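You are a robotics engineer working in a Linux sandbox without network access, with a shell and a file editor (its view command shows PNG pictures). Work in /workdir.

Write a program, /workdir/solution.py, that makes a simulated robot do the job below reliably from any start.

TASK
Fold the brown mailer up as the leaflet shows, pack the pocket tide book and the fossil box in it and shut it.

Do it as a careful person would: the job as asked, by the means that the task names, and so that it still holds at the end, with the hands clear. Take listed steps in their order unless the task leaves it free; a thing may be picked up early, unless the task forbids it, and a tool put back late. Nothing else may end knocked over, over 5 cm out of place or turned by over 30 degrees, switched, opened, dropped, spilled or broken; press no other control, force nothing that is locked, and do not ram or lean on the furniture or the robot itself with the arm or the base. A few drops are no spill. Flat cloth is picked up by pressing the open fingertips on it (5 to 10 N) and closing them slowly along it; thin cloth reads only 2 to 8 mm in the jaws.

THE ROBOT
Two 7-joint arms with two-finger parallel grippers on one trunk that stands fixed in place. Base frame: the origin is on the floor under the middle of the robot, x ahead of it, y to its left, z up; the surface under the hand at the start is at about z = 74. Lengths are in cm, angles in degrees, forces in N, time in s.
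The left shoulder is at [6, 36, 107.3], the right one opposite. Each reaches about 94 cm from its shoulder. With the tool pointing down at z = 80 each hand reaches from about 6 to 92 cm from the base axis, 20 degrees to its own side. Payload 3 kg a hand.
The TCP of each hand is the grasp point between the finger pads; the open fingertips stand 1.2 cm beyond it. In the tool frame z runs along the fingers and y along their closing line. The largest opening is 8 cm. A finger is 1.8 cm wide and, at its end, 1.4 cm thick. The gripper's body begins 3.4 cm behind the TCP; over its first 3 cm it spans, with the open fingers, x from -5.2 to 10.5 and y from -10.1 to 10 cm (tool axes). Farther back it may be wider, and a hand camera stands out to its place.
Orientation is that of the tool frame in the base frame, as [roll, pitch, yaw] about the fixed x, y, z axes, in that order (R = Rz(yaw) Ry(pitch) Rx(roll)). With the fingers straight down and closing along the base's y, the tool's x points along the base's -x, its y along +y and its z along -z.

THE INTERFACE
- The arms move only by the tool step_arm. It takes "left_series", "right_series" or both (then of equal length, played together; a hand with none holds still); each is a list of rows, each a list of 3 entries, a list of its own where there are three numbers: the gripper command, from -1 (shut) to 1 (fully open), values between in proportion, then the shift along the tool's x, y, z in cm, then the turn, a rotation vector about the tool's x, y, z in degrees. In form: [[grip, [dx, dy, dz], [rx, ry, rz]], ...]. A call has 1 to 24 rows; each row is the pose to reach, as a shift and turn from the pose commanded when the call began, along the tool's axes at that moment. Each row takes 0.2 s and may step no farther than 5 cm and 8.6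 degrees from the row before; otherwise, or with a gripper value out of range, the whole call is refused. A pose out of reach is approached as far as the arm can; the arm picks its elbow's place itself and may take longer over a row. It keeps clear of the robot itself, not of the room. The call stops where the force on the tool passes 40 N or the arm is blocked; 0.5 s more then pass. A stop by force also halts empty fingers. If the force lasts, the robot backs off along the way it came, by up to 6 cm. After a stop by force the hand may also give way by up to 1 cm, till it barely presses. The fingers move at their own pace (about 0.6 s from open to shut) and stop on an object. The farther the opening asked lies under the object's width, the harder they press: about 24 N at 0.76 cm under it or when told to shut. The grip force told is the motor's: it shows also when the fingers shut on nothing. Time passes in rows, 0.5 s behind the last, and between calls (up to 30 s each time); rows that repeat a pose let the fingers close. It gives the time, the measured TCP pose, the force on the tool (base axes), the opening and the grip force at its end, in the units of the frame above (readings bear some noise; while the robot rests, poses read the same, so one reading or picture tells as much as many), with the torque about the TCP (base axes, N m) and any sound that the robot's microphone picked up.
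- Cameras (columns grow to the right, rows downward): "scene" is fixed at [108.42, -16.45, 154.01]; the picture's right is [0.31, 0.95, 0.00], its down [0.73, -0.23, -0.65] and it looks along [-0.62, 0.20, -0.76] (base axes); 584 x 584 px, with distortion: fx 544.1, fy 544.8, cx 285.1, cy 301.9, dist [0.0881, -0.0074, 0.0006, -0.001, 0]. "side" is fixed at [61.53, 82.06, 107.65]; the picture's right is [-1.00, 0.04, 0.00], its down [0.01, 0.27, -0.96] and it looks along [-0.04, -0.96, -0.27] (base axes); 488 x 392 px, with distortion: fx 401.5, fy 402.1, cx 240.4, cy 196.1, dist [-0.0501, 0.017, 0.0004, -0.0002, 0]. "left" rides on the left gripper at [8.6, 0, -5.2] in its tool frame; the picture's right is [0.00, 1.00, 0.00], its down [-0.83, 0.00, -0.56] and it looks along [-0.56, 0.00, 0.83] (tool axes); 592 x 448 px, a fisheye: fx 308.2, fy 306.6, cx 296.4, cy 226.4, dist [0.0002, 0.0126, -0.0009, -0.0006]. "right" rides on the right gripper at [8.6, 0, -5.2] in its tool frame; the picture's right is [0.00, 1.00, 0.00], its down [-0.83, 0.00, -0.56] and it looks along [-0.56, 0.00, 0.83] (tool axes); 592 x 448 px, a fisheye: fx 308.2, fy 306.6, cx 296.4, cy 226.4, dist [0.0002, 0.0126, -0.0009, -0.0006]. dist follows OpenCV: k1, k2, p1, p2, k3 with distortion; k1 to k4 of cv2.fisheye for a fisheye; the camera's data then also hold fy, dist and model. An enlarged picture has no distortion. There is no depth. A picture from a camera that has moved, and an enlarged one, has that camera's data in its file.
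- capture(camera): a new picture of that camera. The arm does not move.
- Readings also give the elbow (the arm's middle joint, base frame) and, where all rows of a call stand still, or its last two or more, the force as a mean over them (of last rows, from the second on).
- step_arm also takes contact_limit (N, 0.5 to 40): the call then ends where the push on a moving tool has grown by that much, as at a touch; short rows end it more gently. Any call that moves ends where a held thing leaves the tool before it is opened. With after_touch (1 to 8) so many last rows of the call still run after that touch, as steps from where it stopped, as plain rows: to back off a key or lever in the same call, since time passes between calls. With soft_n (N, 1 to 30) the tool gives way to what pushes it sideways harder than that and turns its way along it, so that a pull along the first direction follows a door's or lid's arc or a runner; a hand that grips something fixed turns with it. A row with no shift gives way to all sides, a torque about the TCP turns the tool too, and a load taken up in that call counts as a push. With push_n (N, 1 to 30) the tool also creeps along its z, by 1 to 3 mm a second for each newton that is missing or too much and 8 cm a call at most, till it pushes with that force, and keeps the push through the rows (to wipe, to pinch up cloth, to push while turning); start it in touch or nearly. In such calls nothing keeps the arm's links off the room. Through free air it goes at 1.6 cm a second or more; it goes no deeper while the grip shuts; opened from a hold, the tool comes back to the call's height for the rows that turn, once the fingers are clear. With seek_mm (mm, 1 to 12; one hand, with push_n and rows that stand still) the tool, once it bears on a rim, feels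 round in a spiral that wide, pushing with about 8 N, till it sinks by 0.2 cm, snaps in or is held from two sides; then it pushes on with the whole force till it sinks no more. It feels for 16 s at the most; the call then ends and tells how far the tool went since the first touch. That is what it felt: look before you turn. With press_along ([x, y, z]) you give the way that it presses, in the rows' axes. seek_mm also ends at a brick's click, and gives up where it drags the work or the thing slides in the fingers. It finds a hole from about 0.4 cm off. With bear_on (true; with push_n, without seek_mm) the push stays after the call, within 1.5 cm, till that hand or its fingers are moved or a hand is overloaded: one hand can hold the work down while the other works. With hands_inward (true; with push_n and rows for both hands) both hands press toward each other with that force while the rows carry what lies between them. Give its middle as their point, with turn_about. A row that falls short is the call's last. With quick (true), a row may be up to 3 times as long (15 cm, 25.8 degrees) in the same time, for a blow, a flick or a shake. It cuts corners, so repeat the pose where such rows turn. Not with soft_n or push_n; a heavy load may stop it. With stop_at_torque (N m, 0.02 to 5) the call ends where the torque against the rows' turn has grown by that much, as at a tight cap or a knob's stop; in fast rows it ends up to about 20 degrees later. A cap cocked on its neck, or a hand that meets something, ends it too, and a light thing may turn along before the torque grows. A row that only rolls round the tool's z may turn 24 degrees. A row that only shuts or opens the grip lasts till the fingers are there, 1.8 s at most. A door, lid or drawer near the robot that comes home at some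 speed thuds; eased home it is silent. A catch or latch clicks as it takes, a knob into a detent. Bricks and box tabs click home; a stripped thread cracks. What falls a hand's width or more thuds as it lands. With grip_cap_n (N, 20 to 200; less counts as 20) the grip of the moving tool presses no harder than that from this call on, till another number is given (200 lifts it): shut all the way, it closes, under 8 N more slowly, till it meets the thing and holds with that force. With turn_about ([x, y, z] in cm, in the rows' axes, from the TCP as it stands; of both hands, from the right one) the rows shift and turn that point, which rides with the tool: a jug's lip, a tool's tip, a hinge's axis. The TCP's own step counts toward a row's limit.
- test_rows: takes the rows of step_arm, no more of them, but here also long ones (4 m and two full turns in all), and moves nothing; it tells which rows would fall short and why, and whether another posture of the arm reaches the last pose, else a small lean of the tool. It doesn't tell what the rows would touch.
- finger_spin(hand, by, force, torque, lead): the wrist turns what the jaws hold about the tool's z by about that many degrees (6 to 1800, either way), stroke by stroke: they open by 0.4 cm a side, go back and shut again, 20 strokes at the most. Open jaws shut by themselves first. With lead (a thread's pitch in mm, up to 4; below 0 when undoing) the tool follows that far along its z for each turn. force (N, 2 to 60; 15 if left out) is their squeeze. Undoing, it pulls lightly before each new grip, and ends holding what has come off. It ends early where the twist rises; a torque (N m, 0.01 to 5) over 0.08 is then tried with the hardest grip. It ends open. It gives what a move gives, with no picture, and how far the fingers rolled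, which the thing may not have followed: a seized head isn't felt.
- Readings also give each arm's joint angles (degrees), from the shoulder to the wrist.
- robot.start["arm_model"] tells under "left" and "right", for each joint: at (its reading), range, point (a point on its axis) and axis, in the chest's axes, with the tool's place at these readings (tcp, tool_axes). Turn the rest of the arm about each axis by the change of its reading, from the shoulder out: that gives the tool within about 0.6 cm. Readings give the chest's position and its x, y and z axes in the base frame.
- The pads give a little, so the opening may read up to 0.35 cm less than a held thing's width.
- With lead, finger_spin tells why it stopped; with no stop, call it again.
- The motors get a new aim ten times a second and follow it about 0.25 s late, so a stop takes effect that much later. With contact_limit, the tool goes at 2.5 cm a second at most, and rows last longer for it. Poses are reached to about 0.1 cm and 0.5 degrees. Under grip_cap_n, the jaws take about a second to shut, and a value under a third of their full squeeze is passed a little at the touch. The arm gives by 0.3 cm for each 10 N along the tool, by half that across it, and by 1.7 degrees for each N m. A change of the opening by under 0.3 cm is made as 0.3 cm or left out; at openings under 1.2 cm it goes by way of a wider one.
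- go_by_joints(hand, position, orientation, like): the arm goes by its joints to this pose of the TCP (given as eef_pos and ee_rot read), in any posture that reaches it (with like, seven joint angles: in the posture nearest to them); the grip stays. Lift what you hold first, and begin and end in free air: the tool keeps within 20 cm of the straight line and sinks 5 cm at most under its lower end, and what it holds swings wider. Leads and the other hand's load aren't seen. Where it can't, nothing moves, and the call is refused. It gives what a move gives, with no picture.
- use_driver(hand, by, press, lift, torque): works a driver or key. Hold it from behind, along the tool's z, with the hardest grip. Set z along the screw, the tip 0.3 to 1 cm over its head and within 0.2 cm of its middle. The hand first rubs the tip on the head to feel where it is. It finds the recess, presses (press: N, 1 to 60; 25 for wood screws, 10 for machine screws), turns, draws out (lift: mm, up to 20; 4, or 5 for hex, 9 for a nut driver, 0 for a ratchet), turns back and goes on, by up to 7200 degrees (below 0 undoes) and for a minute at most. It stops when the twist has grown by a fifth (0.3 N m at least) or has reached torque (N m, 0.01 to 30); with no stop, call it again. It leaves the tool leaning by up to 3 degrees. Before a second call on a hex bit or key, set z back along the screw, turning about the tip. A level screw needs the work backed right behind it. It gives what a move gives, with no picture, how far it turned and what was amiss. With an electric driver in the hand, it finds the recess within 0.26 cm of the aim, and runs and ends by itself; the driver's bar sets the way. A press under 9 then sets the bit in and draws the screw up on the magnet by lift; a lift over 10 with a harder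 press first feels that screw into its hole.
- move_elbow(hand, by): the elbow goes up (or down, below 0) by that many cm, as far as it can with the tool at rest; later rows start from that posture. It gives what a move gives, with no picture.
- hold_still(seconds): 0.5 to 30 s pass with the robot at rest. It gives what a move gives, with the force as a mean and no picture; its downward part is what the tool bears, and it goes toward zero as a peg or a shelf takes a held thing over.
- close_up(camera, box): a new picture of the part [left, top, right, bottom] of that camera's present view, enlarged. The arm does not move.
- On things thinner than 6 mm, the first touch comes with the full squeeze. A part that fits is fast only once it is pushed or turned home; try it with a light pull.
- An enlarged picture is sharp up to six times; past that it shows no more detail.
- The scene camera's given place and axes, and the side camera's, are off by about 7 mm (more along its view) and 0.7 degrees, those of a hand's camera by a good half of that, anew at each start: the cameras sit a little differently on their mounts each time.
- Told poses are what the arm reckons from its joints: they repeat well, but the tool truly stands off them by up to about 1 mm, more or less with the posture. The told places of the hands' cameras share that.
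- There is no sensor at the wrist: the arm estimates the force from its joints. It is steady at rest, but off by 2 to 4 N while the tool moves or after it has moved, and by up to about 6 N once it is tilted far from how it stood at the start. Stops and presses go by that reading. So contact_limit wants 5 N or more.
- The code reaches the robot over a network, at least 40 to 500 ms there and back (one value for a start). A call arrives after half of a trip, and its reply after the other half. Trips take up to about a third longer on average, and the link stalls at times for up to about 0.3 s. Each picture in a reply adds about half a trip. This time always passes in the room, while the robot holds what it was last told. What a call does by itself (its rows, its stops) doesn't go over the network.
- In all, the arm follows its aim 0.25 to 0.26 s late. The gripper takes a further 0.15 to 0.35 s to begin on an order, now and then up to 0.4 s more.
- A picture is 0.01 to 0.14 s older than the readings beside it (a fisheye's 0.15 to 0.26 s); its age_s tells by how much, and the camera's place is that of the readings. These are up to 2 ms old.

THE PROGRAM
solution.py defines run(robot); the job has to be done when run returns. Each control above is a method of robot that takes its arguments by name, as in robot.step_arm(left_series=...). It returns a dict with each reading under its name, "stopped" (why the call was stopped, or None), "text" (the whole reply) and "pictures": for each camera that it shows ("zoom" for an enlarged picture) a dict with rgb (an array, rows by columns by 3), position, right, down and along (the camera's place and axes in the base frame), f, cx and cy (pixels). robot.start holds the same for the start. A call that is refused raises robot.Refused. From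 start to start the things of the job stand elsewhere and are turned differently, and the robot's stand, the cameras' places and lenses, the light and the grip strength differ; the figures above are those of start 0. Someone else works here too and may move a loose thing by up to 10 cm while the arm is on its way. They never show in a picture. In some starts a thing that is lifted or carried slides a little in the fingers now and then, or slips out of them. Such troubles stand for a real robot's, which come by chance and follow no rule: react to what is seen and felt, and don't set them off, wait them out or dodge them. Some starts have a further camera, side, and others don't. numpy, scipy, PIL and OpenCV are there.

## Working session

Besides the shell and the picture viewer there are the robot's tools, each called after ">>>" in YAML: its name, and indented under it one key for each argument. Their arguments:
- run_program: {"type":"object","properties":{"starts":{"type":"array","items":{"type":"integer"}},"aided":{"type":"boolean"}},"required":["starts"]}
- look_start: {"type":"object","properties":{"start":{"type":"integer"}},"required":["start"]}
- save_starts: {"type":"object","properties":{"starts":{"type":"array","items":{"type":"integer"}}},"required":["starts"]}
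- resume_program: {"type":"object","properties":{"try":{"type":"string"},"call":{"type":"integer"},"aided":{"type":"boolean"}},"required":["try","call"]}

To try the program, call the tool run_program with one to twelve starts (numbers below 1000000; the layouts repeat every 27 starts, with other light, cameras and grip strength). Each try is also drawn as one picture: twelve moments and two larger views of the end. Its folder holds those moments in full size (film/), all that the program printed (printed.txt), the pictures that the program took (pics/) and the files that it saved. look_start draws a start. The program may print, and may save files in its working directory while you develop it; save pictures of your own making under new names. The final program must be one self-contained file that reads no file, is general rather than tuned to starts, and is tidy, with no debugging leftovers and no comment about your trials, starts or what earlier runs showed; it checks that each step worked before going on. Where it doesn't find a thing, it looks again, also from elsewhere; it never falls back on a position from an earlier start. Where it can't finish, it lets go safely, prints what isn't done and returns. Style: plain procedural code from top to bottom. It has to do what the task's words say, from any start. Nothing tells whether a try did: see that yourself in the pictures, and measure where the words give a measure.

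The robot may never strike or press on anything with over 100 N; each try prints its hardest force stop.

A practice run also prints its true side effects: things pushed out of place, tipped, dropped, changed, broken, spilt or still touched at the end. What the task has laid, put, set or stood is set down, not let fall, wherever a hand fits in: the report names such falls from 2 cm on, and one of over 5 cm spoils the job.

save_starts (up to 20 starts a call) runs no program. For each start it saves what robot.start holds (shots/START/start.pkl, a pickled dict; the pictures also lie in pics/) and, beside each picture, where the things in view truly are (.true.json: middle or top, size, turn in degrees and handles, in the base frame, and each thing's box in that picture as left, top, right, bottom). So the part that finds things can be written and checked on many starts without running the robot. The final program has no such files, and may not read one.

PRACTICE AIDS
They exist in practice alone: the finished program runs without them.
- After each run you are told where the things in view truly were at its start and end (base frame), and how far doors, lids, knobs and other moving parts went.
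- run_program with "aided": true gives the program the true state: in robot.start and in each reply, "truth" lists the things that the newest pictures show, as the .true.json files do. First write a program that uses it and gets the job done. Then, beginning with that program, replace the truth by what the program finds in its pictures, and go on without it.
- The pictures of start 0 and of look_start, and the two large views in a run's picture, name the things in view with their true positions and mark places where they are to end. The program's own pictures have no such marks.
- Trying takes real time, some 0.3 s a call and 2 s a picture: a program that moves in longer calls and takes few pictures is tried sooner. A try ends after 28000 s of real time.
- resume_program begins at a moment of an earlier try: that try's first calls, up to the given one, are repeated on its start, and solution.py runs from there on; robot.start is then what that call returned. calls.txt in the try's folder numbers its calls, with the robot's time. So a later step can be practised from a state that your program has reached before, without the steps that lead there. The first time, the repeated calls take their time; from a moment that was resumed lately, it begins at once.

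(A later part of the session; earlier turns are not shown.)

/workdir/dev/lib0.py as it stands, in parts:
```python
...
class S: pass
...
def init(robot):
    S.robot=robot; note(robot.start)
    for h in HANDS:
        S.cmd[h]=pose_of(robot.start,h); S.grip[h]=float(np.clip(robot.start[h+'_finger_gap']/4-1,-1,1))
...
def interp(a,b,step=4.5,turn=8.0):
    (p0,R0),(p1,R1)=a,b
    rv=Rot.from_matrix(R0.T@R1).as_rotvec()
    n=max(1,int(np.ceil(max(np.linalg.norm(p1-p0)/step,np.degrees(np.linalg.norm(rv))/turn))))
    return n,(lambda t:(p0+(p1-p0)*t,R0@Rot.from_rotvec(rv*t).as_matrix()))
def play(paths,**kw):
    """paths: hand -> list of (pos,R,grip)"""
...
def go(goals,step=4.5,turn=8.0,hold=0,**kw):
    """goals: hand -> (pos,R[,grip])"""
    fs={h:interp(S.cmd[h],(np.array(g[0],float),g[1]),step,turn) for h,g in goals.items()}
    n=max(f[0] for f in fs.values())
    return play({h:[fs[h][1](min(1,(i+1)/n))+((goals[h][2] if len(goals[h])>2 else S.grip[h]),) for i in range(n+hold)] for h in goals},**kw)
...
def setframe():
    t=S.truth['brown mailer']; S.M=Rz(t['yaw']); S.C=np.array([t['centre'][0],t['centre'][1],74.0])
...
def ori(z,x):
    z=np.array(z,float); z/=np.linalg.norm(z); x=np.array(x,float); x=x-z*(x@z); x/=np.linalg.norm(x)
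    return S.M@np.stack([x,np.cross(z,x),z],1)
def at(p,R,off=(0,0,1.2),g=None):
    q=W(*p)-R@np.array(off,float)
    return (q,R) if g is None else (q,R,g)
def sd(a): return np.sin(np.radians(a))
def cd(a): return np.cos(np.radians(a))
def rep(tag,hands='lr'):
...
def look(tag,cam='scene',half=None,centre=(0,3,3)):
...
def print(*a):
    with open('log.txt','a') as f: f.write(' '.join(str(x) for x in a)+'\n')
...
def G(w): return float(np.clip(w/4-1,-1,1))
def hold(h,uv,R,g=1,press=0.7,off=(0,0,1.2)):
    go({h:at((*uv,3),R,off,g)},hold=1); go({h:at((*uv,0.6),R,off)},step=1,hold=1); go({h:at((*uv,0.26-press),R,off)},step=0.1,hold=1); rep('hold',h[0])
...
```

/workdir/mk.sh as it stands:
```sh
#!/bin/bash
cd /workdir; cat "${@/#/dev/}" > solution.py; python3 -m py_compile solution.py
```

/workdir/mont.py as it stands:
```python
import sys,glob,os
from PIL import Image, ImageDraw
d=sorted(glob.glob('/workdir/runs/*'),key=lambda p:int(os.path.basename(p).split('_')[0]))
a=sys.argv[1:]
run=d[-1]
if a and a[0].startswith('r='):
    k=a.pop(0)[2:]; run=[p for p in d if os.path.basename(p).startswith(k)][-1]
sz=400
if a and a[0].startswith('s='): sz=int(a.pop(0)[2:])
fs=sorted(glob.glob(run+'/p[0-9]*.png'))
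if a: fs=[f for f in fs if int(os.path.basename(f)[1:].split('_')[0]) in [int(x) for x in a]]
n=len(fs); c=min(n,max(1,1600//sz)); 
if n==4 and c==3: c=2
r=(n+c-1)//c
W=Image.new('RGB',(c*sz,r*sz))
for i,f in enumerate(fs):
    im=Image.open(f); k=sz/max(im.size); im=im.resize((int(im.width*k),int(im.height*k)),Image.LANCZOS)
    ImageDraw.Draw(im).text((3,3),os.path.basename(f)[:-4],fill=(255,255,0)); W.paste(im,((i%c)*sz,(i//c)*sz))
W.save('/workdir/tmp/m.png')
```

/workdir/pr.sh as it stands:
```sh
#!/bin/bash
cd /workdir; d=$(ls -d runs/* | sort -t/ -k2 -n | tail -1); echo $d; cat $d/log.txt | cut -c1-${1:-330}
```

View /workdir/start0/pics/000_scene.png

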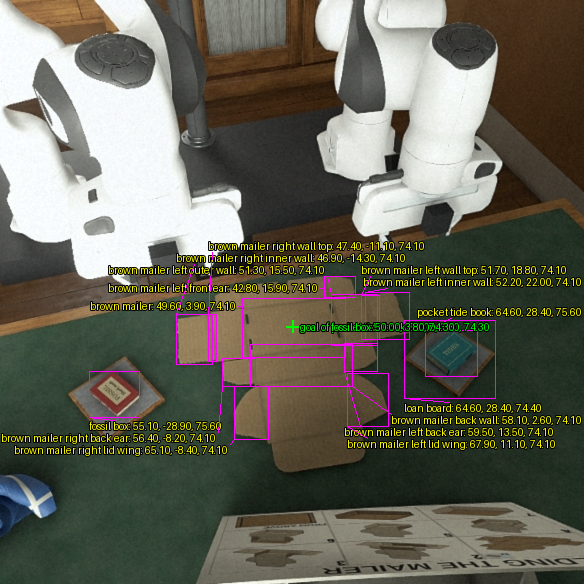

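```bash
cd /workdir && cat dev/e7.py; echo -----; cat dev/e8.py; echo ----; ./pr.sh 200; ls runs; cat tmp/tab.py; python3 tmp/tab.py
```

```text
def run(robot):
    init(robot); setframe()
    RL=ori((sd(15),0,-cd(15)),(-1,0,0))
    go({'right':at((6,-12,12),ori((0,0,-1),(1,0,0)))})
    hold('left',(0,16),RL,off=(0.9,0,1.2))
    edge_lift('right',(2.5,-11.35),(0,-1),(1,0,0),5.7,64,watch=lambda i:look(f'l{i}','side',10,(3,-6,3)))
    look('rel','side',10,(3,-6,3)); setframe()
    if S.truth['brown mailer front wall']['now']<5: return
    RL=ori((sd(20),0,-cd(20)),(-1,0,0)); RR=ori((-sd(20),0,-cd(20)),(1,0,0))
    go({'right':at((7.5,-14,8),RR,g=-1)}); p,R=S.cmd['left']; go({'left':(p+[0,0,3],R)})
    hold('left',(-7,0),RL,off=(0.9,0,1.2),press=0.4)
    o=(0.9,-1.4,1.2)
    go({'right':at((7.5,-12.5,0.3),RR,o)},step=2,hold=1)
    go({'right':at((7.5,-10.2,0.3),RR,o)},step=0.3)
    r=4.55; a0=0
    for a in (75,90,115,140):
        bs=np.arange(a0+5,a+0.1,5)
        arc('right',RR,o,[(7.5,-5.65-r*cd(b),0.3+r*sd(b)) for b in bs],-1); rep(f'a{a}','r'); look(f'a{a}','scene',12,(3,-6,3))
        arc('right',RR,o,[(7.5,-5.65-r*cd(b),0.3+r*sd(b)) for b in np.arange(a-5,19,-5)],-1); look(f'rel{a}','scene',12,(3,-6,3)); a0=20
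    robot.hold_still(seconds=30); look('later','scene',12,(3,-6,3))
-----
import re
def run(robot):
    init(robot); S.M=Rz(-90); S.C=np.array([55,0,86.])
    def lean(t,x): return ori((-sd(t),0,-cd(t)),x)
    for ln,RL in (('Lblock0',lean(0,(-1,0,0))),('Lblock20',lean(-20,(-1,0,0))),('Lblock40',lean(-40,(-1,0,0))),('Lend0',lean(0,(0,-1,0))),('Lcam0',lean(0,(1,0,0)))):
        go({'left':at((-10,0,0),RL,g=-1),'right':at((25,0,0),DOWN,g=-1)},hold=1)
        go({'left':at((0,0,0),RL,g=-1)},hold=1)
        out=[]
        for rn,RR in (('block0',lean(0,(1,0,0))),('block20',lean(20,(1,0,0))),('block40',lean(40,(1,0,0))),('end0',lean(0,(0,-1,0))),('end30',lean(30,(0,-1,0))),('cam0',lean(0,(-1,0,0)))):
            res=[]
            for dz in (0,6):
                us=np.linspace(27,-0.5,23)
                r=test('right',[at((30,0,dz),RR)]+[at((u,0,dz),RR) for u in us])
                m=re.findall(r'\(row (\d+): ([^;]*); short by ([\d.]+)',r['text'])
                if m:
                    a,b,c=m[0]; res.append(f'{us[int(a)-2]+float(c):.1f}'+('' if 'other arm' in b else b))
                else: res.append('free')
            out.append(rn+':'+'/'.join(res))
        print(ln,*out)
    RL=lean(-20,(-1,0,0)); go({'left':at((0,0,0),RL,g=-1)},hold=1)
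    for rn,RR,end in (('block0',lean(0,(1,0,0)),5),('end0',lean(0,(0,-1,0)),11)):
        go({'right':at((25,0,0),RR,g=-1)},hold=1)
        r=go({'right':at((end,0,0),RR)},step=0.5,contact_limit=8); print(rn,loc(r['right_eef_pos']),r['right_wrist_force'])
        go({'right':at((25,0,0),RR)})
----
runs/015_start0
Lblock0 block0:9.6/9.3 block20:3.9/7.3 block40:free/2.7 end0:9.6/15.2 end30:0.4/10.3 cam0:14.4/12.2
Lblock20 block0:3.9/3.3 block20:free/free block40:free/free end0:3.9/9.2 end30:free/3.9 cam0:10.7/8.3
Lblock40 block0:0.0/0.0 block20:free/free block40:free/free end0:0.1/3.2 end30:free/free cam0:5.8/4.5
Lend0 block0:9.4/9.4 block20:3.6/6.3 block40:-0.2/2.5 end0:9.3/15.1 end30:0.1/10.2 cam0:15.7/13.8
Lcam0 block0:9.4/9.4 block20:3.2/6.2 block40:free/2.9 end0:9.4/15.1 end30:0.5/10.1 cam0:17.5/15.7
  !! stopped in row 17 (right hand): the force on the tool changed by as much as was asked (hand on the other arm); the commanded pose now lies on the row's line, as far along as the tool got
block0 [7.68 0.05 1.16] [0.7, -3.1, -1.9]
  !! stopped in row 14 (right hand): the force on the tool changed by as much as was asked (hand on the other arm); the commanded pose now lies on the row's line, as far along as the tool got
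end0 [12.31 -0.01  1.29] [-0.4, -0.8, -1.6]
002_start4
003_start0
004_start0
005_start0
006_start0
007_start0
008_start0
009_start0
010_start0
011_start0
012_start0
013_start0
014_start0
015_start0
import json,glob,pickle,sys,os
for i in sorted(int(x) for x in os.listdir('shots')):
    T={}
    for f in glob.glob(f'shots/{i}/pics/*.true.json'):
        for t in json.load(open(f))['things']:
            T.setdefault(t['name'],[]).append(t)
    s=pickle.load(open(f'shots/{i}/start.pkl','rb'))
    print(i, list(s['pictures']), s['left_eef_pos'], s['right_eef_pos'], s['chest position'])
    for n,v in T.items():
        if 'wall' in n or 'ear' in n or 'wing' in n: continue
        t=v[0]; print('   ',n,{k:x for k,x in t.items() if k not in('name','box','tilt')})
0 ['scene', 'right', 'left', 'side'] [56.57, 20.75, 98.88] [57.79, -16.18, 103.24] [-0.01, 0.0, 107.29]
    brown mailer {'centre': [49.6, 3.9, 74.1], 'size': [17.6, 11.3, 0.3], 'yaw': -98.0, 'foot_top_z': [74.0, 74.3]}
    pocket tide book {'centre': [64.6, 28.4, 75.6], 'size': [7.6, 5.2, 1.7], 'yaw': 113.0, 'foot_top_z': [74.8, 76.5]}
    brown mailer inside {'top': [50.0, 3.8, 74.3], 'size': [13.2, 8.6], 'yaw': -98.0}
    fossil box {'centre': [55.1, -28.9, 75.6], 'size': [6.6, 4.8, 1.7], 'yaw': -147.0, 'foot_top_z': [74.8, 76.5]}
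    loan board {'centre': [64.6, 28.4, 74.4], 'size': [11.0, 12.0, 0.8], 'yaw': 29.0, 'foot_top_z': [74.0, 74.8]}
1 ['scene', 'right', 'left', 'side'] [56.38, 11.41, 106.68] [46.55, -33.83, 100.83] [0.0, -0.01, 107.29]
    brown mailer {'centre': [63.6, -12.7, 74.1], 'size': [17.6, 11.3, 0.3], 'yaw': -26.0, 'foot_top_z': [74.0, 74.3]}
    pocket tide book {'centre': [66.8, 25.9, 75.6], 'size': [7.6, 5.2, 1.7], 'yaw': -135.0, 'foot_top_z': [74.8, 76.5]}
    brown mailer inside {'top': [63.8, -12.3, 74.3], 'size': [13.2, 8.6], 'yaw': -26.0}
    fossil box {'centre': [61.9, -37.5, 75.6], 'size': [6.6, 4.8, 1.7], 'yaw': -15.0, 'foot_top_z': [74.8, 76.5]}
    loan board {'centre': [61.9, -37.5, 74.4], 'size': [11.0, 12.0, 0.8], 'yaw': -112.0, 'foot_top_z': [74.0, 74.8]}
    brown mailer lid {'centre': [71.1, 2.6, 74.1], 'moves': 'turns', 'axis': [0.9, -0.44, 0.0], 'pivot': [68.7, -2.3, 74.1], 'now': -0.0, 'shut_open': [90.0, 0.0]}
    brown mailer tuck flap {'centre': [74.7, 9.8, 74.1], 'handles': [[75.5, 11.5, 74.1]], 'moves': 'turns', 'axis': [0.9, -0.44, 0.0], 'pivot': [73.6, 7.5, 74.1], 'now': -0.0, 'shut_open': [90.0, 0.0]}
2 ['scene', 'right', 'left', 'side'] [52.55, 26.61, 104.67] [52.95, -21.23, 97.66] [-0.01, 0.0, 107.29]
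    brown mailer {'centre': [53.9, 5.7, 74.1], 'size': [17.6, 11.3, 0.3], 'yaw': -121.0, 'foot_top_z': [74.0, 74.3]}
    pocket tide book {'centre': [60.0, 34.4, 75.6], 'size': [7.6, 5.2, 1.7], 'yaw': -162.0, 'foot_top_z': [74.8, 76.5]}
    brown mailer inside {'top': [54.2, 5.5, 74.3], 'size': [13.2, 8.6], 'yaw': -121.0}
    fossil box {'centre': [58.8, -32.4, 75.6], 'size': [6.6, 4.8, 1.7], 'yaw': -3.0, 'foot_top_z': [74.8, 76.5]}
    loan board {'centre': [58.8, -32.4, 74.4], 'size': [11.0, 12.0, 0.8], 'yaw': -100.0, 'foot_top_z': [74.0, 74.8]}
    brown mailer lid {'centre': [68.6, -3.0, 74.1], 'moves': 'turns', 'axis': [-0.51, -0.86, 0.0], 'pivot': [63.8, -0.2, 74.1], 'now': -0.0, 'shut_open': [90.0, 0.0]}
3 ['scene', 'right', 'left', 'side'] [53.56, 26.15, 102.88] [58.7, -14.71, 104.34] [0.01, -0.01, 107.29]
    brown mailer {'centre': [70.6, 2.2, 74.1], 'size': [17.6, 11.3, 0.3], 'yaw': 84.0, 'foot_top_z': [74.0, 74.3]}
    pocket tide book {'centre': [72.7, 40.7, 75.6], 'size': [7.6, 5.2, 1.7], 'yaw': 125.0, 'foot_top_z': [74.8, 76.5]}
    brown mailer inside {'top': [70.2, 2.2, 74.3], 'size': [13.2, 8.6], 'yaw': 84.0}
    fossil box {'centre': [70.2, -26.4, 75.6], 'size': [6.6, 4.8, 1.7], 'yaw': 13.0, 'foot_top_z': [74.8, 76.5]}
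    loan board {'centre': [70.2, -26.4, 74.4], 'size': [11.0, 12.0, 0.8], 'yaw': -84.0, 'foot_top_z': [74.0, 74.8]}
    brown mailer lid {'centre': [53.6, 3.9, 74.1], 'moves': 'turns', 'axis': [0.1, 0.99, 0.0], 'pivot': [59.1, 3.4, 74.1], 'now': -0.0, 'shut_open': [90.0, 0.0]}
4 ['scene', 'right', 'left', 'side'] [53.66, 24.6, 103.16] [55.56, -20.17, 98.47] [0.01, 0.0, 107.3]
    brown mailer {'centre': [48.2, 1.3, 74.1], 'size': [17.6, 11.3, 0.3], 'yaw': -86.0, 'foot_top_z': [74.0, 74.3]}
    pocket tide book {'centre': [58.4, 36.8, 75.6], 'size': [7.6, 5.2, 1.7], 'yaw': 102.0, 'foot_top_z': [74.8, 76.5]}
    brown mailer inside {'top': [48.6, 1.3, 74.3], 'size': [13.2, 8.6], 'yaw': -86.0}
    fossil box {'centre': [54.7, -29.5, 75.6], 'size': [6.6, 4.8, 1.7], 'yaw': -62.0, 'foot_top_z': [74.8, 76.5]}
    loan board {'centre': [54.7, -29.5, 74.4], 'size': [11.0, 12.0, 0.8], 'yaw': -159.0, 'foot_top_z': [74.0, 74.8]}
5 ['scene', 'right', 'left', 'side'] [50.46, 37.25, 98.92] [60.67, -16.25, 102.89] [-0.01, -0.0, 107.29]
    brown mailer {'centre': [60.3, 12.8, 74.1], 'size': [17.6, 11.3, 0.3], 'yaw': -74.0, 'foot_top_z': [74.0, 74.3]}
    pocket tide book {'centre': [70.4, 36.7, 75.6], 'size': [7.6, 5.2, 1.7], 'yaw': -157.0, 'foot_top_z': [74.8, 76.5]}
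    brown mailer inside {'top': [60.7, 12.9, 74.3], 'size': [13.2, 8.6], 'yaw': -74.0}
    fossil box {'centre': [74.4, -21.6, 75.6], 'size': [6.6, 4.8, 1.7], 'yaw': -47.0, 'foot_top_z': [74.8, 76.5]}
    loan board {'centre': [70.4, 36.7, 74.4], 'size': [11.0, 12.0, 0.8], 'yaw': 119.0, 'foot_top_z': [74.0, 74.8]}
6 ['scene', 'right', 'left', 'side'] [50.73, 12.53, 105.78] [56.71, -25.8, 98.9] [0.01, 0.01, 107.3]
    brown mailer {'centre': [53.9, -6.5, 74.1], 'size': [17.6, 11.3, 0.3], 'yaw': -73.0, 'foot_top_z': [74.0, 74.3]}
    pocket tide book {'centre': [67.5, 23.3, 75.6], 'size': [7.6, 5.2, 1.7], 'yaw': 110.0, 'foot_top_z': [74.8, 76.5]}
    brown mailer inside {'top': [54.3, -6.4, 74.3], 'size': [13.2, 8.6], 'yaw': -73.0}
    fossil box {'centre': [59.9, -39.3, 75.6], 'size': [6.6, 4.8, 1.7], 'yaw': 126.0, 'foot_top_z': [74.8, 76.5]}
    loan board {'centre': [59.9, -39.3, 74.4], 'size': [11.0, 12.0, 0.8], 'yaw': 29.0, 'foot_top_z': [74.0, 74.8]}
7 ['scene', 'right', 'left', 'side'] [49.28, 38.2, 104.65] [64.72, -21.09, 101.58] [-0.01, -0.02, 107.29]
    brown mailer {'centre': [58.2, 11.3, 74.1], 'size': [17.6, 11.3, 0.3], 'yaw': -84.0, 'foot_top_z': [74.0, 74.3]}
    pocket tide book {'centre': [69.9, 43.0, 75.6], 'size': [7.6, 5.2, 1.7], 'yaw': -30.0, 'foot_top_z': [74.8, 76.5]}
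    brown mailer inside {'top': [58.6, 11.3, 74.3], 'size': [13.2, 8.6], 'yaw': -84.0}
    fossil box {'centre': [61.7, -22.6, 75.6], 'size': [6.6, 4.8, 1.7], 'yaw': -144.0, 'foot_top_z': [74.8, 76.5]}
    loan board {'centre': [61.7, -22.6, 74.4], 'size': [11.0, 12.0, 0.8], 'yaw': 119.0, 'foot_top_z': [74.0, 74.8]}
8 ['scene', 'right', 'left', 'side'] [44.88, 40.64, 106.81] [61.45, -4.12, 97.35] [0.0, 0.0, 107.3]
    brown mailer {'centre': [48.7, 18.8, 74.1], 'size': [17.6, 11.3, 0.3], 'yaw': -94.0, 'foot_top_z': [74.0, 74.3]}
    pocket tide book {'centre': [62.6, 46.0, 75.6], 'size': [7.6, 5.2, 1.7], 'yaw': -9.0, 'foot_top_z': [74.8, 76.5]}
    brown mailer inside {'top': [49.1, 18.8, 74.3], 'size': [13.2, 8.6], 'yaw': -94.0}
    fossil box {'centre': [64.3, -10.2, 75.6], 'size': [6.6, 4.8, 1.7], 'yaw': -139.0, 'foot_top_z': [74.8, 76.5]}
    loan board {'centre': [64.3, -10.2, 74.4], 'size': [11.0, 12.0, 0.8], 'yaw': 124.0, 'foot_top_z': [74.0, 74.8]}
    brown mailer lid {'centre': [65.7, 17.6, 74.1], 'moves': 'turns', 'axis': [-0.07, -1.0, 0.0], 'pivot': [60.2, 18.0, 74.1], 'now': -0.0, 'shut_open': [90.0, 0.0]}
    brown mailer tuck flap {'centre': [73.7, 17.0, 74.1], 'handles': [[75.5, 16.9, 74.1]], 'moves': 'turns', 'axis': [-0.07, -1.0, 0.0], 'pivot': [71.1, 17.2, 74.1], 'now': -0.0, 'shut_open': [90.0, 0.0]}
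9 ['scene', 'right', 'left', 'side'] [48.11, 28.99, 98.98] [56.84, -14.87, 99.88] [-0.01, -0.01, 107.29]
    brown mailer {'centre': [54.8, 12.2, 74.1], 'size': [17.6, 11.3, 0.3], 'yaw': -63.0, 'foot_top_z': [74.0, 74.3]}
    pocket tide book {'centre': [58.2, 41.6, 75.6], 'size': [7.6, 5.2, 1.7], 'yaw': -156.0, 'foot_top_z': [74.8, 76.5]}
    brown mailer inside {'top': [55.2, 12.4, 74.3], 'size': [13.2, 8.6], 'yaw': -63.0}
    fossil box {'centre': [70.1, -19.3, 75.6], 'size': [6.6, 4.8, 1.7], 'yaw': -134.0, 'foot_top_z': [74.8, 76.5]}
    loan board {'centre': [70.1, -19.3, 74.4], 'size': [11.0, 12.0, 0.8], 'yaw': 129.0, 'foot_top_z': [74.0, 74.8]}
10 ['scene', 'right', 'left', 'side'] [47.78, 19.6, 99.26] [38.27, -62.89, 99.41] [0.01, 0.0, 107.3]
    brown mailer {'centre': [56.3, 3.2, 74.1], 'size': [17.6, 11.3, 0.3], 'yaw': -84.0, 'foot_top_z': [74.0, 74.3]}
    pocket tide book {'centre': [69.4, 36.0, 75.6], 'size': [7.6, 5.2, 1.7], 'yaw': -130.0, 'foot_top_z': [74.8, 76.5]}
    brown mailer inside {'top': [56.7, 3.2, 74.3], 'size': [13.2, 8.6], 'yaw': -84.0}
    fossil box {'centre': [69.2, -28.3, 75.6], 'size': [6.6, 4.8, 1.7], 'yaw': 57.0, 'foot_top_z': [74.8, 76.5]}
    loan board {'centre': [69.4, 36.0, 74.4], 'size': [11.0, 12.0, 0.8], 'yaw': 146.0, 'foot_top_z': [74.0, 74.8]}
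    brown mailer lid {'centre': [73.3, 5.0, 74.1], 'moves': 'turns', 'axis': [0.11, -0.99, 0.0], 'pivot': [67.8, 4.4, 74.1], 'now': -0.0, 'shut_open': [90.0, 0.0]}
11 ['scene', 'right', 'left', 'side'] [56.02, 40.39, 106.06] [62.0, -19.05, 107.84] [0.01, -0.01, 107.3]
    brown mailer {'centre': [53.6, 12.6, 74.1], 'size': [17.6, 11.3, 0.3], 'yaw': -94.0, 'foot_top_z': [74.0, 74.3]}
    pocket tide book {'centre': [70.4, 34.1, 75.6], 'size': [7.6, 5.2, 1.7], 'yaw': 110.0, 'foot_top_z': [74.8, 76.5]}
    brown mailer inside {'top': [54.0, 12.5, 74.3], 'size': [13.2, 8.6], 'yaw': -94.0}
    fossil box {'centre': [69.0, -18.8, 75.6], 'size': [6.6, 4.8, 1.7], 'yaw': 17.0, 'foot_top_z': [74.8, 76.5]}
    loan board {'centre': [69.0, -18.8, 74.4], 'size': [11.0, 12.0, 0.8], 'yaw': -80.0, 'foot_top_z': [74.0, 74.8]}
12 ['scene', 'right', 'left', 'side'] [50.58, 33.79, 99.89] [56.18, -20.6, 103.96] [0.0, -0.01, 107.31]
    brown mailer {'centre': [50.1, 5.9, 74.1], 'size': [17.6, 11.3, 0.3], 'yaw': -96.0, 'foot_top_z': [74.0, 74.3]}
    pocket tide book {'centre': [56.7, 35.7, 75.6], 'size': [7.6, 5.2, 1.7], 'yaw': 145.0, 'foot_top_z': [74.8, 76.5]}
    brown mailer inside {'top': [50.5, 5.9, 74.3], 'size': [13.2, 8.6], 'yaw': -96.0}
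    fossil box {'centre': [61.5, -22.2, 75.6], 'size': [6.6, 4.8, 1.7], 'yaw': 71.0, 'foot_top_z': [74.8, 76.5]}
    loan board {'centre': [56.7, 35.7, 74.4], 'size': [11.0, 12.0, 0.8], 'yaw': 61.0, 'foot_top_z': [74.0, 74.8]}
13 ['scene', 'right', 'left', 'side'] [54.26, 28.57, 98.15] [47.85, -7.79, 100.94] [-0.01, 0.0, 107.29]
    brown mailer {'centre': [51.2, 9.9, 74.1], 'size': [17.6, 11.3, 0.3], 'yaw': -117.0, 'foot_top_z': [74.0, 74.3]}
    pocket tide book {'centre': [61.9, 39.3, 75.6], 'size': [7.6, 5.2, 1.7], 'yaw': 119.0, 'foot_top_z': [74.8, 76.5]}
    brown mailer inside {'top': [51.5, 9.7, 74.3], 'size': [13.2, 8.6], 'yaw': -117.0}
    fossil box {'centre': [52.1, -31.4, 75.6], 'size': [6.6, 4.8, 1.7], 'yaw': -112.0, 'foot_top_z': [74.8, 76.5]}
    loan board {'centre': [61.9, 39.3, 74.4], 'size': [11.0, 12.0, 0.8], 'yaw': 35.0, 'foot_top_z': [74.0, 74.8]}
```

```bash
cd /workdir && python3 -c "
import pickle,json
s=pickle.load(open('shots/0/start.pkl','rb'))
print(s.keys())
print(json.dumps(s['arm_model'],default=lambda o:o.tolist()))
t=json.load(open('shots/0/pics/000_scene.true.json')) if 0 else None
"; ls shots/0 shots/0/pics; ls runs/* | head -60
```

```text
dict_keys(['stopped', 'text', 'clock', 'left_eef_pos', 'left_ee_rot', 'left_wrist_force', 'left_moment', 'left_finger_gap', 'left_grasp_force', 'left_joint angles', 'left_elbow', 'right_eef_pos', 'right_ee_rot', 'right_wrist_force', 'right_moment', 'right_finger_gap', 'right_grasp_force', 'right_joint angles', 'right_elbow', 'chest position', 'chest axes', 'pictures', 'arm_model'])
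{"left": {"at": [11.71, 2.54, 5.14, 128.39, -0.34, 49.12, 17.07], "range": [[-164.0, 164.0], [-99.0, 99.0], [-164.0, 164.0], [6.0, 174.0], [-164.0, 164.0], [-33.0, 179.0], [-209.0, 119.0]], "point": [[6.0, 36.0, 0.0], [6.0, 36.0, 0.0], [7.37, 35.72, 31.57], [15.26, 33.33, 31.21], [48.18, 23.28, 12.29], [48.18, 23.28, 12.29], [56.59, 20.7, 1.58]], "axis": [[0.0, 0.0, -1.0], [0.203, 0.9792, 0.0], [-0.0434, 0.009, -0.999], [0.2898, 0.9571, -0.004], [-0.7224, 0.2215, 0.655], [0.2935, 0.956, 0.0005], [0.0006, -0.0007, 1.0]], "slides": [false, false, false, false, false, false, false], "tcp": [56.58, 20.71, -8.42], "tool_axes": [[-1.0, 0.0, 0.0006], [0.0, 1.0, 0.0007], [-0.0006, 0.0007, -1.0]]}, "right": {"at": [16.02, 3.43, 4.97, 120.22, -0.37, 56.41, 21.12], "range": [[-164.0, 164.0], [-99.0, 99.0], [-164.0, 164.0], [6.0, 174.0], [-164.0, 164.0], [-33.0, 179.0], [-209.0, 119.0]], "point": [[6.0, -36.0, 0.0], [6.0, -36.0, 0.0], [7.82, -35.48, 31.54], [15.51, -32.53, 31.05], [49.6, -19.37, 16.65], [49.6, -19.37, 16.65], [57.79, -16.2, 5.94]], "axis": [[0.0, 0.0, 1.0], [-0.276, 0.9612, 0.0], [0.0576, 0.0165, 0.9982], [-0.3581, 0.9337, 0.0052], [0.7763, 0.3008, -0.554], [-0.3614, 0.9324, -0.0002], [-0.0008, -0.0005, -1.0]], "slides": [false, false, false, false, false, false, false], "tcp": [57.78, -16.2, -4.06], "tool_axes": [[-1.0, -0.0011, 0.0008], [-0.0011, 1.0, -0.0005], [-0.0008, -0.0005, -1.0]]}}
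shots/0:
pics
start.pkl

shots/0/pics:
000_left.json
000_left.png
000_left.true.json
000_right.json
000_right.png
000_right.true.json
000_scene.json
000_scene.png
000_scene.true.json
000_side.json
000_side.png
000_side.true.json
runs/002_start4:
calls.txt
film
film.png
leaf0.png
leaf1.png
leaf2.png
leaf3.png
leaf4.png
pics
printed.txt
solution.py

runs/003_start0:
calls.txt
film
film.png
leaf.pkl
leaf.png
leafz.pkl
leafz.png
pics
printed.txt
solution.py
top0.pkl
top0.png
top1.pkl
top1.png
z0.pkl
z0.png
z1.pkl
z1.png
z2.pkl
z2.png
z3.pkl
z3.png
z4.pkl
z4.png
z5.pkl
z5.png
z6.pkl
z6.png
z7.pkl
z7.png
z8.pkl
z8.png

runs/004_start0:
calls.txt
film
film.png
p00_fingers.pkl
p00_fingers.png
p01_fingers.pkl
p01_fingers.png
p02_touch.pkl
p02_touch.png
p03_a5.pkl
p03_a5.png
p04_a10.pkl
```

View /workdir/runs/003_start0/leafz.png

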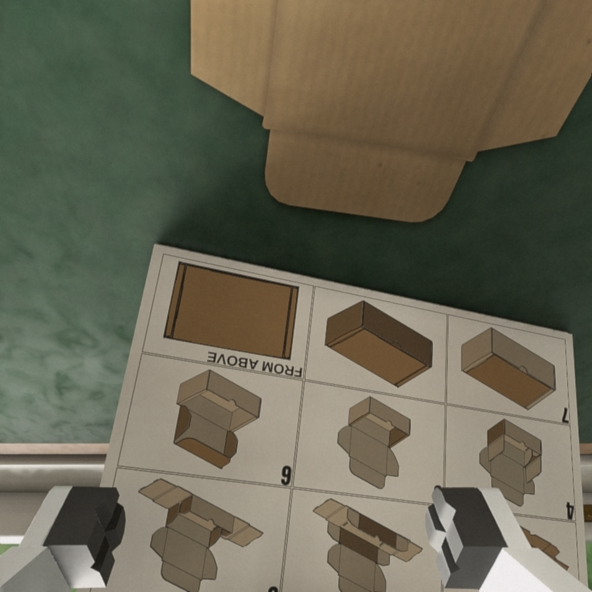

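```bash
cd /workdir && python3 -c "
import json,glob
for f in glob.glob('shots/3/pics/*.true.json')+glob.glob('shots/8/pics/*.true.json'):
    for t in json.load(open(f))['things']:
        if 'now' in t or 'leaf' in t['name']: print({k:v for k,v in t.items() if k not in ('box',)})
" | sort -u | cut -c1-260 | head -40; cat runs/013_start0/log.txt | cut -c1-250
```

```text
{'name': 'brown mailer back wall', 'centre': [57.3, 18.2, 74.1], 'moves': 'turns', 'axis': [-0.07, -1.0, 0.0], 'pivot': [54.3, 18.4, 74.1], 'now': -0.0, 'shut_open': [90.0, 0.0]}
{'name': 'brown mailer back wall', 'centre': [62.0, 3.1, 74.1], 'moves': 'turns', 'axis': [0.1, 0.99, 0.0], 'pivot': [65.0, 2.8, 74.1], 'now': -0.0, 'shut_open': [90.0, 0.0]}
{'name': 'brown mailer left back ear', 'centre': [61.0, -7.9, 74.1], 'handles': [[61.2, -9.9, 74.1]], 'moves': 'turns', 'axis': [-0.99, 0.1, 0.0], 'pivot': [61.1, -5.4, 74.1], 'now': 0.0, 'shut_open': [90.0, 0.0]}
{'name': 'brown mailer left inner wall', 'centre': [50.0, 37.1, 74.1], 'handles': [[50.1, 39.2, 74.1]], 'moves': 'turns', 'axis': [1.0, -0.07, 0.0], 'pivot': [49.8, 34.2, 74.1], 'now': 0.0, 'shut_open': [90.0, 0.0]}
{'name': 'brown mailer left inner wall', 'centre': [68.7, -16.0, 74.1], 'handles': [[68.5, -18.1, 74.1]], 'moves': 'turns', 'axis': [-0.99, 0.1, 0.0], 'pivot': [69.0, -13.1, 74.1], 'now': 0.0, 'shut_open': [90.0, 0.0]}
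{'name': 'brown mailer left lid wing', 'centre': [52.5, -5.9, 74.1], 'handles': [[51.2, -7.8, 74.1]], 'moves': 'turns', 'axis': [-0.99, 0.1, 0.0], 'pivot': [53.0, -3.7, 74.1], 'now': 0.0, 'shut_open': [90.0, 0.0]}
{'name': 'brown mailer left outer wall', 'centre': [69.4, -9.6, 74.1], 'moves': 'turns', 'axis': [-0.99, 0.1, 0.0], 'pivot': [69.7, -6.6, 74.1], 'now': -0.0, 'shut_open': [90.0, 0.0]}
{'name': 'brown mailer left wall top', 'centre': [49.7, 33.9, 74.1], 'moves': 'turns', 'axis': [1.0, -0.07, 0.0], 'pivot': [49.7, 33.5, 74.1], 'now': 0.0, 'shut_open': [90.0, 0.0]}
{'name': 'brown mailer left wall top', 'centre': [69.0, -12.8, 74.1], 'moves': 'turns', 'axis': [-0.99, 0.1, 0.0], 'pivot': [69.1, -12.5, 74.1], 'now': 0.0, 'shut_open': [90.0, 0.0]}
{'name': 'brown mailer lid', 'centre': [53.6, 3.9, 74.1], 'moves': 'turns', 'axis': [0.1, 0.99, 0.0], 'pivot': [59.1, 3.4, 74.1], 'now': -0.0, 'shut_open': [90.0, 0.0]}
{'name': 'brown mailer lid', 'centre': [65.7, 17.6, 74.1], 'moves': 'turns', 'axis': [-0.07, -1.0, 0.0], 'pivot': [60.2, 18.0, 74.1], 'now': -0.0, 'shut_open': [90.0, 0.0]}
{'name': 'brown mailer right back ear', 'centre': [56.3, 7.3, 74.1], 'handles': [[55.8, 5.3, 74.1]], 'moves': 'turns', 'axis': [-1.0, 0.07, 0.0], 'pivot': [56.7, 9.7, 74.1], 'now': 0.0, 'shut_open': [90.0, 0.0]}
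{'name': 'brown mailer right back ear', 'centre': [63.3, 14.0, 74.1], 'handles': [[63.9, 15.9, 74.1]], 'moves': 'turns', 'axis': [0.99, -0.1, 0.0], 'pivot': [62.8, 11.5, 74.1], 'now': 0.0, 'shut_open': [90.0, 0.0]}
{'name': 'brown mailer right front ear', 'centre': [39.4, 8.5, 74.1], 'handles': [[39.7, 6.5, 74.1]], 'moves': 'turns', 'axis': [-1.0, 0.07, 0.0], 'pivot': [39.4, 11.0, 74.1], 'now': -0.0, 'shut_open': [90.0, 0.0]}
{'name': 'brown mailer right inner wall', 'centre': [47.3, 0.6, 74.1], 'handles': [[47.2, -1.6, 74.1]], 'moves': 'turns', 'axis': [-1.0, 0.07, 0.0], 'pivot': [47.6, 3.5, 74.1], 'now': 0.0, 'shut_open': [90.0, 0.0]}
{'name': 'brown mailer right inner wall', 'centre': [72.5, 20.4, 74.1], 'handles': [[72.7, 22.5, 74.1]], 'moves': 'turns', 'axis': [0.99, -0.1, 0.0], 'pivot': [72.2, 17.5, 74.1], 'now': 0.0, 'shut_open': [90.0, 0.0]}
{'name': 'brown mailer right lid wing', 'centre': [54.6, 13.8, 74.1], 'handles': [[53.6, 15.9, 74.1]], 'moves': 'turns', 'axis': [0.99, -0.1, 0.0], 'pivot': [54.6, 11.6, 74.1], 'now': 0.0, 'shut_open': [90.0, 0.0]}
{'name': 'brown mailer right lid wing', 'centre': [65.0, 7.8, 74.1], 'handles': [[66.1, 5.6, 74.1]], 'moves': 'turns', 'axis': [-1.0, 0.07, 0.0], 'pivot': [64.9, 9.9, 74.1], 'now': 0.0, 'shut_open': [90.0, 0.0]}
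{'name': 'brown mailer right outer wall', 'centre': [47.8, 7.1, 74.1], 'moves': 'turns', 'axis': [-1.0, 0.07, 0.0], 'pivot': [48.0, 10.0, 74.1], 'now': -0.0, 'shut_open': [90.0, 0.0]}
{'name': 'brown mailer right wall top', 'centre': [47.6, 3.8, 74.1], 'moves': 'turns', 'axis': [-1.0, 0.07, 0.0], 'pivot': [47.6, 4.1, 74.1], 'now': 0.0, 'shut_open': [90.0, 0.0]}
{'name': 'brown mailer right wall top', 'centre': [72.2, 17.2, 74.1], 'moves': 'turns', 'axis': [0.99, -0.1, 0.0], 'pivot': [72.1, 16.8, 74.1], 'now': 0.0, 'shut_open': [90.0, 0.0]}
{'name': 'brown mailer tuck flap', 'centre': [73.7, 17.0, 74.1], 'handles': [[75.5, 16.9, 74.1]], 'moves': 'turns', 'axis': [-0.07, -1.0, 0.0], 'pivot': [71.1, 17.2, 74.1], 'now': -0.0, 'shut_open': [90.0, 0.0]}
hold: | l err[0.02 0.05 0.69] F[-2.  -3.6 13.2] g7.98
touch: | r err[-0.   -0.37 -0.01] F[ 2.4 -8.7  1.6] g8.01
lift16: | r err[-0.01 -0.4  -0.07] F[  3.4 -10.3  -3. ] g8.01
  [0 l0] M[0.06 0.31 0.7 ] y-98.0 t4 b=3 f=1 lid=1
lift32: | r err[ 0.02 -0.58 -0.02] F[  1.2 -10.7   0.3] g8.01
  [1 l8] M[0.02 0.61 1.  ] y-98.0 t8 b=7 f=4 lid=1
  !! right hand out of reach, approached as far as the arm can: row 2 (row 2: the arm would meet the other arm; short by 0.3 cm and 0.0 degrees)
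lift48: | r err[0. 0. 0.] F[  1.3 -10.7   0.4] g8.01
  [2 l16] M[0.02 0.61 1.  ] y-98.0 t8 b=7 f=4 lid=1
  !! right hand out of reach, approached as far as the arm can: row 1 (row 1: the arm would meet the other arm; short by 2.1 cm and 1.0 degrees)
lift64: | r err[0. 0. 0.] F[  1.3 -10.7   0.4] g8.01
  [3 l24] M[0.02 0.61 1.  ] y-98.0 t8 b=7 f=4 lid=1
  !! right hand out of reach, approached as far as the arm can: row 1 (row 1: the arm would meet the other arm; short by 3.4 cm and 1.0 degrees)
  [4 rel] M[0.02 0.61 1.  ] y-98.0 t8 b=7 f=4 lid=1
```

```bash
cd /workdir && cat >> dev/lib0.py <<'EOF'
ZZ=np.array([0,0,1.])
def ang(name): return S.truth['brown mailer '+name]['now']
class Fold:
    """pad of the outer finger against a flap's edge; hinge point c, direction out, radius r"""
    def __init__(s,h,c,out,xdir,r,w=4):
        s.h=h; s.c=np.array([c[0],c[1],0.13]); s.out=np.array([out[0],out[1],0.]); s.x=xdir; s.r=r; s.w=w
    def P(s,a,t,depth,pre=0.,lift=0.):
        e=s.out*cd(a)+ZZ*sd(a); m=-s.out*sd(a)+ZZ*cd(a); up=s.out*sd(t)+ZZ*cd(t)
        R=ori(-up,s.x); sg=np.sign((S.M.T@R)[:,1]@s.out)
        E=s.c+e*(s.r-pre)-0.13*m
        Q=E-depth*(up if 90-t>a else e)+ZZ*lift
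        return at(Q,R,(0,sg*s.w/2,1.2),G(s.w))
EOF
cat > dev/e9.py <<'EOF'
def run(robot):
    init(robot); setframe()
    RL=ori((sd(20),0,-cd(20)),(-1,0,0))
    go({'right':at((12,18,10),ori((0,0,-1),(0,1,0)))})
    hold('left',(-6,17),RL,off=(0.9,0,1.2),press=0.8)
    F=Fold('right',(7.55,18),(1,0),(0,1,0),4.95,w=4); h='right'; t0=4.5; z0=0.11
    go({h:F.P(0,t0,0,-0.8,3)},hold=1); go({h:F.P(0,t0,0,-0.8,0.4)},step=1,hold=1); go({h:F.P(0,t0,0,-0.8,z0)},step=0.1)
    go({h:F.P(0,t0,0,0.4,z0)},step=0.12,hold=1); rep('touch')
    T=lambda a: np.interp(a,[0,10,45],[t0,t0,35]); D=lambda a: np.interp(a,[0,5,40,58],[-z0,-z0,0,0.9]); PR=lambda a: np.interp(a,[0,30,50],[0.4,0.4,0])
    box=(8,17,2)
    for a0,a1 in ((0,14),(14,28),(28,42),(42,60)):
        play({h:[F.P(a,T(a),D(a),PR(a)) for a in list(np.arange(a0+2,a1+0.1,2))+[a1,a1]]}); rep(f'a{a1}'); look(f'a{a1}','scene',9,box)
    cur=60
    for top in (60,75,90,115,140):
        if top>cur:
            play({h:[F.P(a,35,0.9) for a in list(np.arange(cur+5,top+0.1,5))+[top,top]]}); rep(f'a{top}'); look(f'a{top}','scene',9,box)
        cur=max(20,top-70)
        play({h:[F.P(a,35,0.9) for a in list(np.arange(top-5,cur-0.1,-5))+[cur,cur]]}); rep(f'rel{top}'); look(f'rel{top}','scene',9,box)
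    robot.hold_still(seconds=30); look('later','scene',9,box)
EOF
./mk.sh lib0.py e9.py
```

```text
(no output)
```

>>> run_program:
  starts: [0]
  aided: true

```text
start 0: the program ran to its end; ended at 107 s after 36 calls; force stops 0; side effects: mailer lid is still touched; picture: runs/016_start0/film.png
truly, at the start (base frame, cm): brown mailer middle [49.6, 3.9, 74.1], turned -98.0 degrees; pocket tide book middle [64.6, 28.4, 75.6], turned 113.0 degrees; brown mailer inside top [50.0, 3.8, 74.3], turned -98.0 degrees; fossil box middle [55.1, -28.9, 75.6], turned -147.0 degrees; brown mailer left inner wall middle [52.2, 22.0, 74.1], turned to 0.0 degrees (shut 90.0, open 0.0); brown mailer left wall top middle [51.7, 18.8, 74.1], turned to 0.0 degrees (shut 90.0, open 0.0); brown mailer left outer wall middle [51.3, 15.5, 74.1], turned to -0.0 degrees (shut 90.0, open 0.0); brown mailer left back ear middle [59.5, 13.5, 74.1], turned to 0.0 degrees (shut 90.0, open 0.0); loan board middle [64.6, 28.4, 74.4], turned 29.0 degrees; brown mailer left front ear middle [42.8, 15.9, 74.1], turned to -0.0 degrees (shut 90.0, open 0.0); brown mailer left lid wing middle [67.9, 11.1, 74.1], turned to 0.0 degrees (shut 90.0, open 0.0); brown mailer right back ear middle [56.4, -8.2, 74.1], turned to 0.0 degrees (shut 90.0, open 0.0); brown mailer back wall middle [58.1, 2.6, 74.1], turned to -0.0 degrees (shut 90.0, open 0.0); brown mailer right lid wing middle [65.1, -8.4, 74.1], turned to 0.0 degrees (shut 90.0, open 0.0); brown mailer right inner wall middle [46.9, -14.3, 74.1], turned to 0.0 degrees (shut 90.0, open 0.0); brown mailer right wall top middle [47.4, -11.1, 74.1], turned to 0.0 degrees (shut 90.0, open 0.0)
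truly, at the end (base frame, cm): brown mailer middle [49.8, 3.9, 74.2], turned -98.0 degrees; pocket tide book middle [64.6, 28.4, 75.6], turned 113.0 degrees; brown mailer inside top [50.2, 3.9, 74.3], turned -98.0 degrees; fossil box middle [55.1, -28.9, 75.6], turned -147.0 degrees; brown mailer left lid wing middle [68.1, 11.2, 74.2], turned to 0.1 degrees (shut 90.0, open 0.0); brown mailer lid middle [66.7, 1.5, 74.1], turned to 0.0 degrees (shut 90.0, open 0.0); brown mailer right lid wing middle [65.3, -8.3, 74.1], turned to 0.0 degrees (shut 90.0, open 0.0); brown mailer tuck flap middle [74.6, 0.3, 74.2], turned to 0.0 degrees (shut 90.0, open 0.0); brown mailer left back ear middle [59.7, 13.6, 74.2], turned to 0.1 degrees (shut 90.0, open 0.0); brown mailer back wall middle [58.3, 2.7, 74.2], turned to -0.0 degrees (shut 90.0, open 0.0); brown mailer right back ear middle [56.6, -8.2, 74.2], turned to -0.0 degrees (shut 90.0, open 0.0); brown mailer left outer wall middle [51.5, 15.6, 74.2], turned to 0.0 degrees (shut 90.0, open 0.0); brown mailer right outer wall middle [48.1, -7.7, 74.2], turned to -0.0 degrees (shut 90.0, open 0.0); brown mailer left wall top middle [51.9, 18.9, 74.2], turned to -0.0 degrees (shut 90.0, open 0.0); brown mailer right wall top middle [47.6, -11.0, 74.2], turned to 0.0 degrees (shut 90.0, open 0.0); brown mailer left inner wall middle [52.4, 22.1, 74.2], turned to 0.0 degrees (shut 90.0, open 0.0)
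truly, parts that move: brown mailer left inner wall turns from 90 (shut) to 0 (open) degrees: 0 at the start, 0 to 0 on the way, 0 at the end; brown mailer left wall top turns from 90 (shut) to 0 (open) degrees: 0 at the start, 0 to 0 on the way, -0 at the end; brown mailer left outer wall turns from 90 (shut) to 0 (open) degrees: -0 at the start, -0 to -0 on the way, 0 at the end; brown mailer left back ear turns from 90 (shut) to 0 (open) degrees: 0 at the start, 0 to 0.1 on the way, 0.1 at the end; brown mailer left front ear turns from 90 (shut) to 0 (open) degrees: -0 at the start, -0 to -0 on the way, -0 at the end; brown mailer left lid wing turns from 90 (shut) to 0 (open) degrees: 0 at the start, 0 to 0.1 on the way, 0.1 at the end; brown mailer right back ear turns from 90 (shut) to 0 (open) degrees: 0 at the start, 0 to 0 on the way, -0 at the end; brown mailer back wall turns from 90 (shut) to 0 (open) degrees: -0 at the start, -0 to -0 on the way, -0 at the end
```

```bash
cd /workdir && ./pr.sh 200 && python3 mont.py s=400 0 1 2 3
```

```text
runs/016_start0
hold: | l err[0.05 0.03 0.77] F[-0.3 -6.6 16.4] g8.01
touch: | l err[-0.06  0.15  0.78] F[-2.  -4.2 15.4] g8.01 | r err[0.52 0.1  0.02] F[11.8  2.5 -1. ] g4.17
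a14: | l err[-0.1   0.16  0.78] F[-2.6 -3.9 15.3] g8.01 | r err[0.47 0.07 0.01] F[ 7.9  1.1 -1.2] g4.17
  [0 a14] M[-0.11  0.09  0.2 ] y-98.0 t0 Rlidwing=12
a28: | l err[-0.11  0.18  0.78] F[-2.6 -3.4 15.2] g8.01 | r err[ 0.07 -0.05  0.1 ] F[ 1.8  0.3 -2.3] g3.99
  [1 a28] M[-0.03  0.2   0.2 ] y-98.0 t0 
a42: | l err[-0.11  0.18  0.78] F[-2.5 -3.4 15.1] g8.01 | r err[ 0.02 -0.02  0.11] F[ 4.   1.5 -0.3] g3.99
  [2 a42] M[-0.03  0.2   0.2 ] y-98.0 t0 
a60: | l err[-0.11  0.18  0.78] F[-2.4 -3.3 15.1] g8.01 | r err[ 0.02 -0.02  0.04] F[ 3.5  1.4 -0.3] g3.99
  [3 a60] M[-0.03  0.2   0.2 ] y-98.0 t0 
rel60: | l err[-0.11  0.18  0.78] F[-2.4 -3.1 15.1] g8.01 | r err[ 0.04 -0.05  0.01] F[ 3.3  0.9 -0.1] g3.99
  [4 rel60] M[-0.03  0.2   0.2 ] y-98.0 t0 
a75: | l err[-0.11  0.19  0.78] F[-2.4 -3.2 15.1] g8.01 | r err[ 0.04 -0.02 -0.01] F[4.5 0.1 0.5] g3.99
  [5 a75] M[-0.03  0.2   0.2 ] y-98.0 t0 
rel75: | l err[-0.1   0.19  0.78] F[-2.3 -3.  15.1] g8.01 | r err[ 0.   -0.    0.04] F[2.3 0.  1.3] g3.99
  [6 rel75] M[-0.03  0.2   0.2 ] y-98.0 t0 
a90: | l err[-0.1   0.19  0.78] F[-2.4 -3.  15.1] g8.01 | r err[0.04 0.02 0.02] F[1.4 0.7 1.2] g3.99
  [7 a90] M[-0.03  0.2   0.2 ] y-98.0 t0 
rel90: | l err[-0.1   0.19  0.78] F[-2.3 -3.  14.9] g8.01 | r err[ 0.06 -0.03  0.05] F[ 0.8 -0.4 -0.3] g3.99
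  [8 rel90] M[-0.03  0.2   0.2 ] y-98.0 t0 
a115: | l err[-0.1   0.19  0.78] F[-2.1 -2.9 15.1] g8.01 | r err[ 0.08 -0.02  0.04] F[ 3.7 -2.3  0. ] g3.99
  [9 a115] M[-0.03  0.2   0.2 ] y-98.0 t0 
rel115: | l err[-0.1   0.19  0.78] F[-2.1 -2.8 15.1] g8.01 | r err[ 0.04 -0.01  0.01] F[ 3.  -0.8 -1.1] g3.99
  [10 rel115] M[-0.03  0.2   0.2 ] y-98.0 t0 
a140: | l err[-0.1   0.19  0.78] F[-2.  -2.7 14.9] g8.01 | r err[ 0.02 -0.06 -0.01] F[ 2.4 -0.2  0.9] g3.99
  [11 a140] M[-0.03  0.2   0.2 ] y-98.0 t0 
rel140: | l err[-0.09  0.2   0.78] F[-2.1 -2.7 15.1] g8.01 | r err[ 0.03 -0.06  0.02] F[1.5 0.3 0.8] g3.99
  [12 rel140] M[-0.03  0.2   0.2 ] y-98.0 t0 
  [13 later] M[-0.03  0.2   0.2 ] y-98.0 t0 
```

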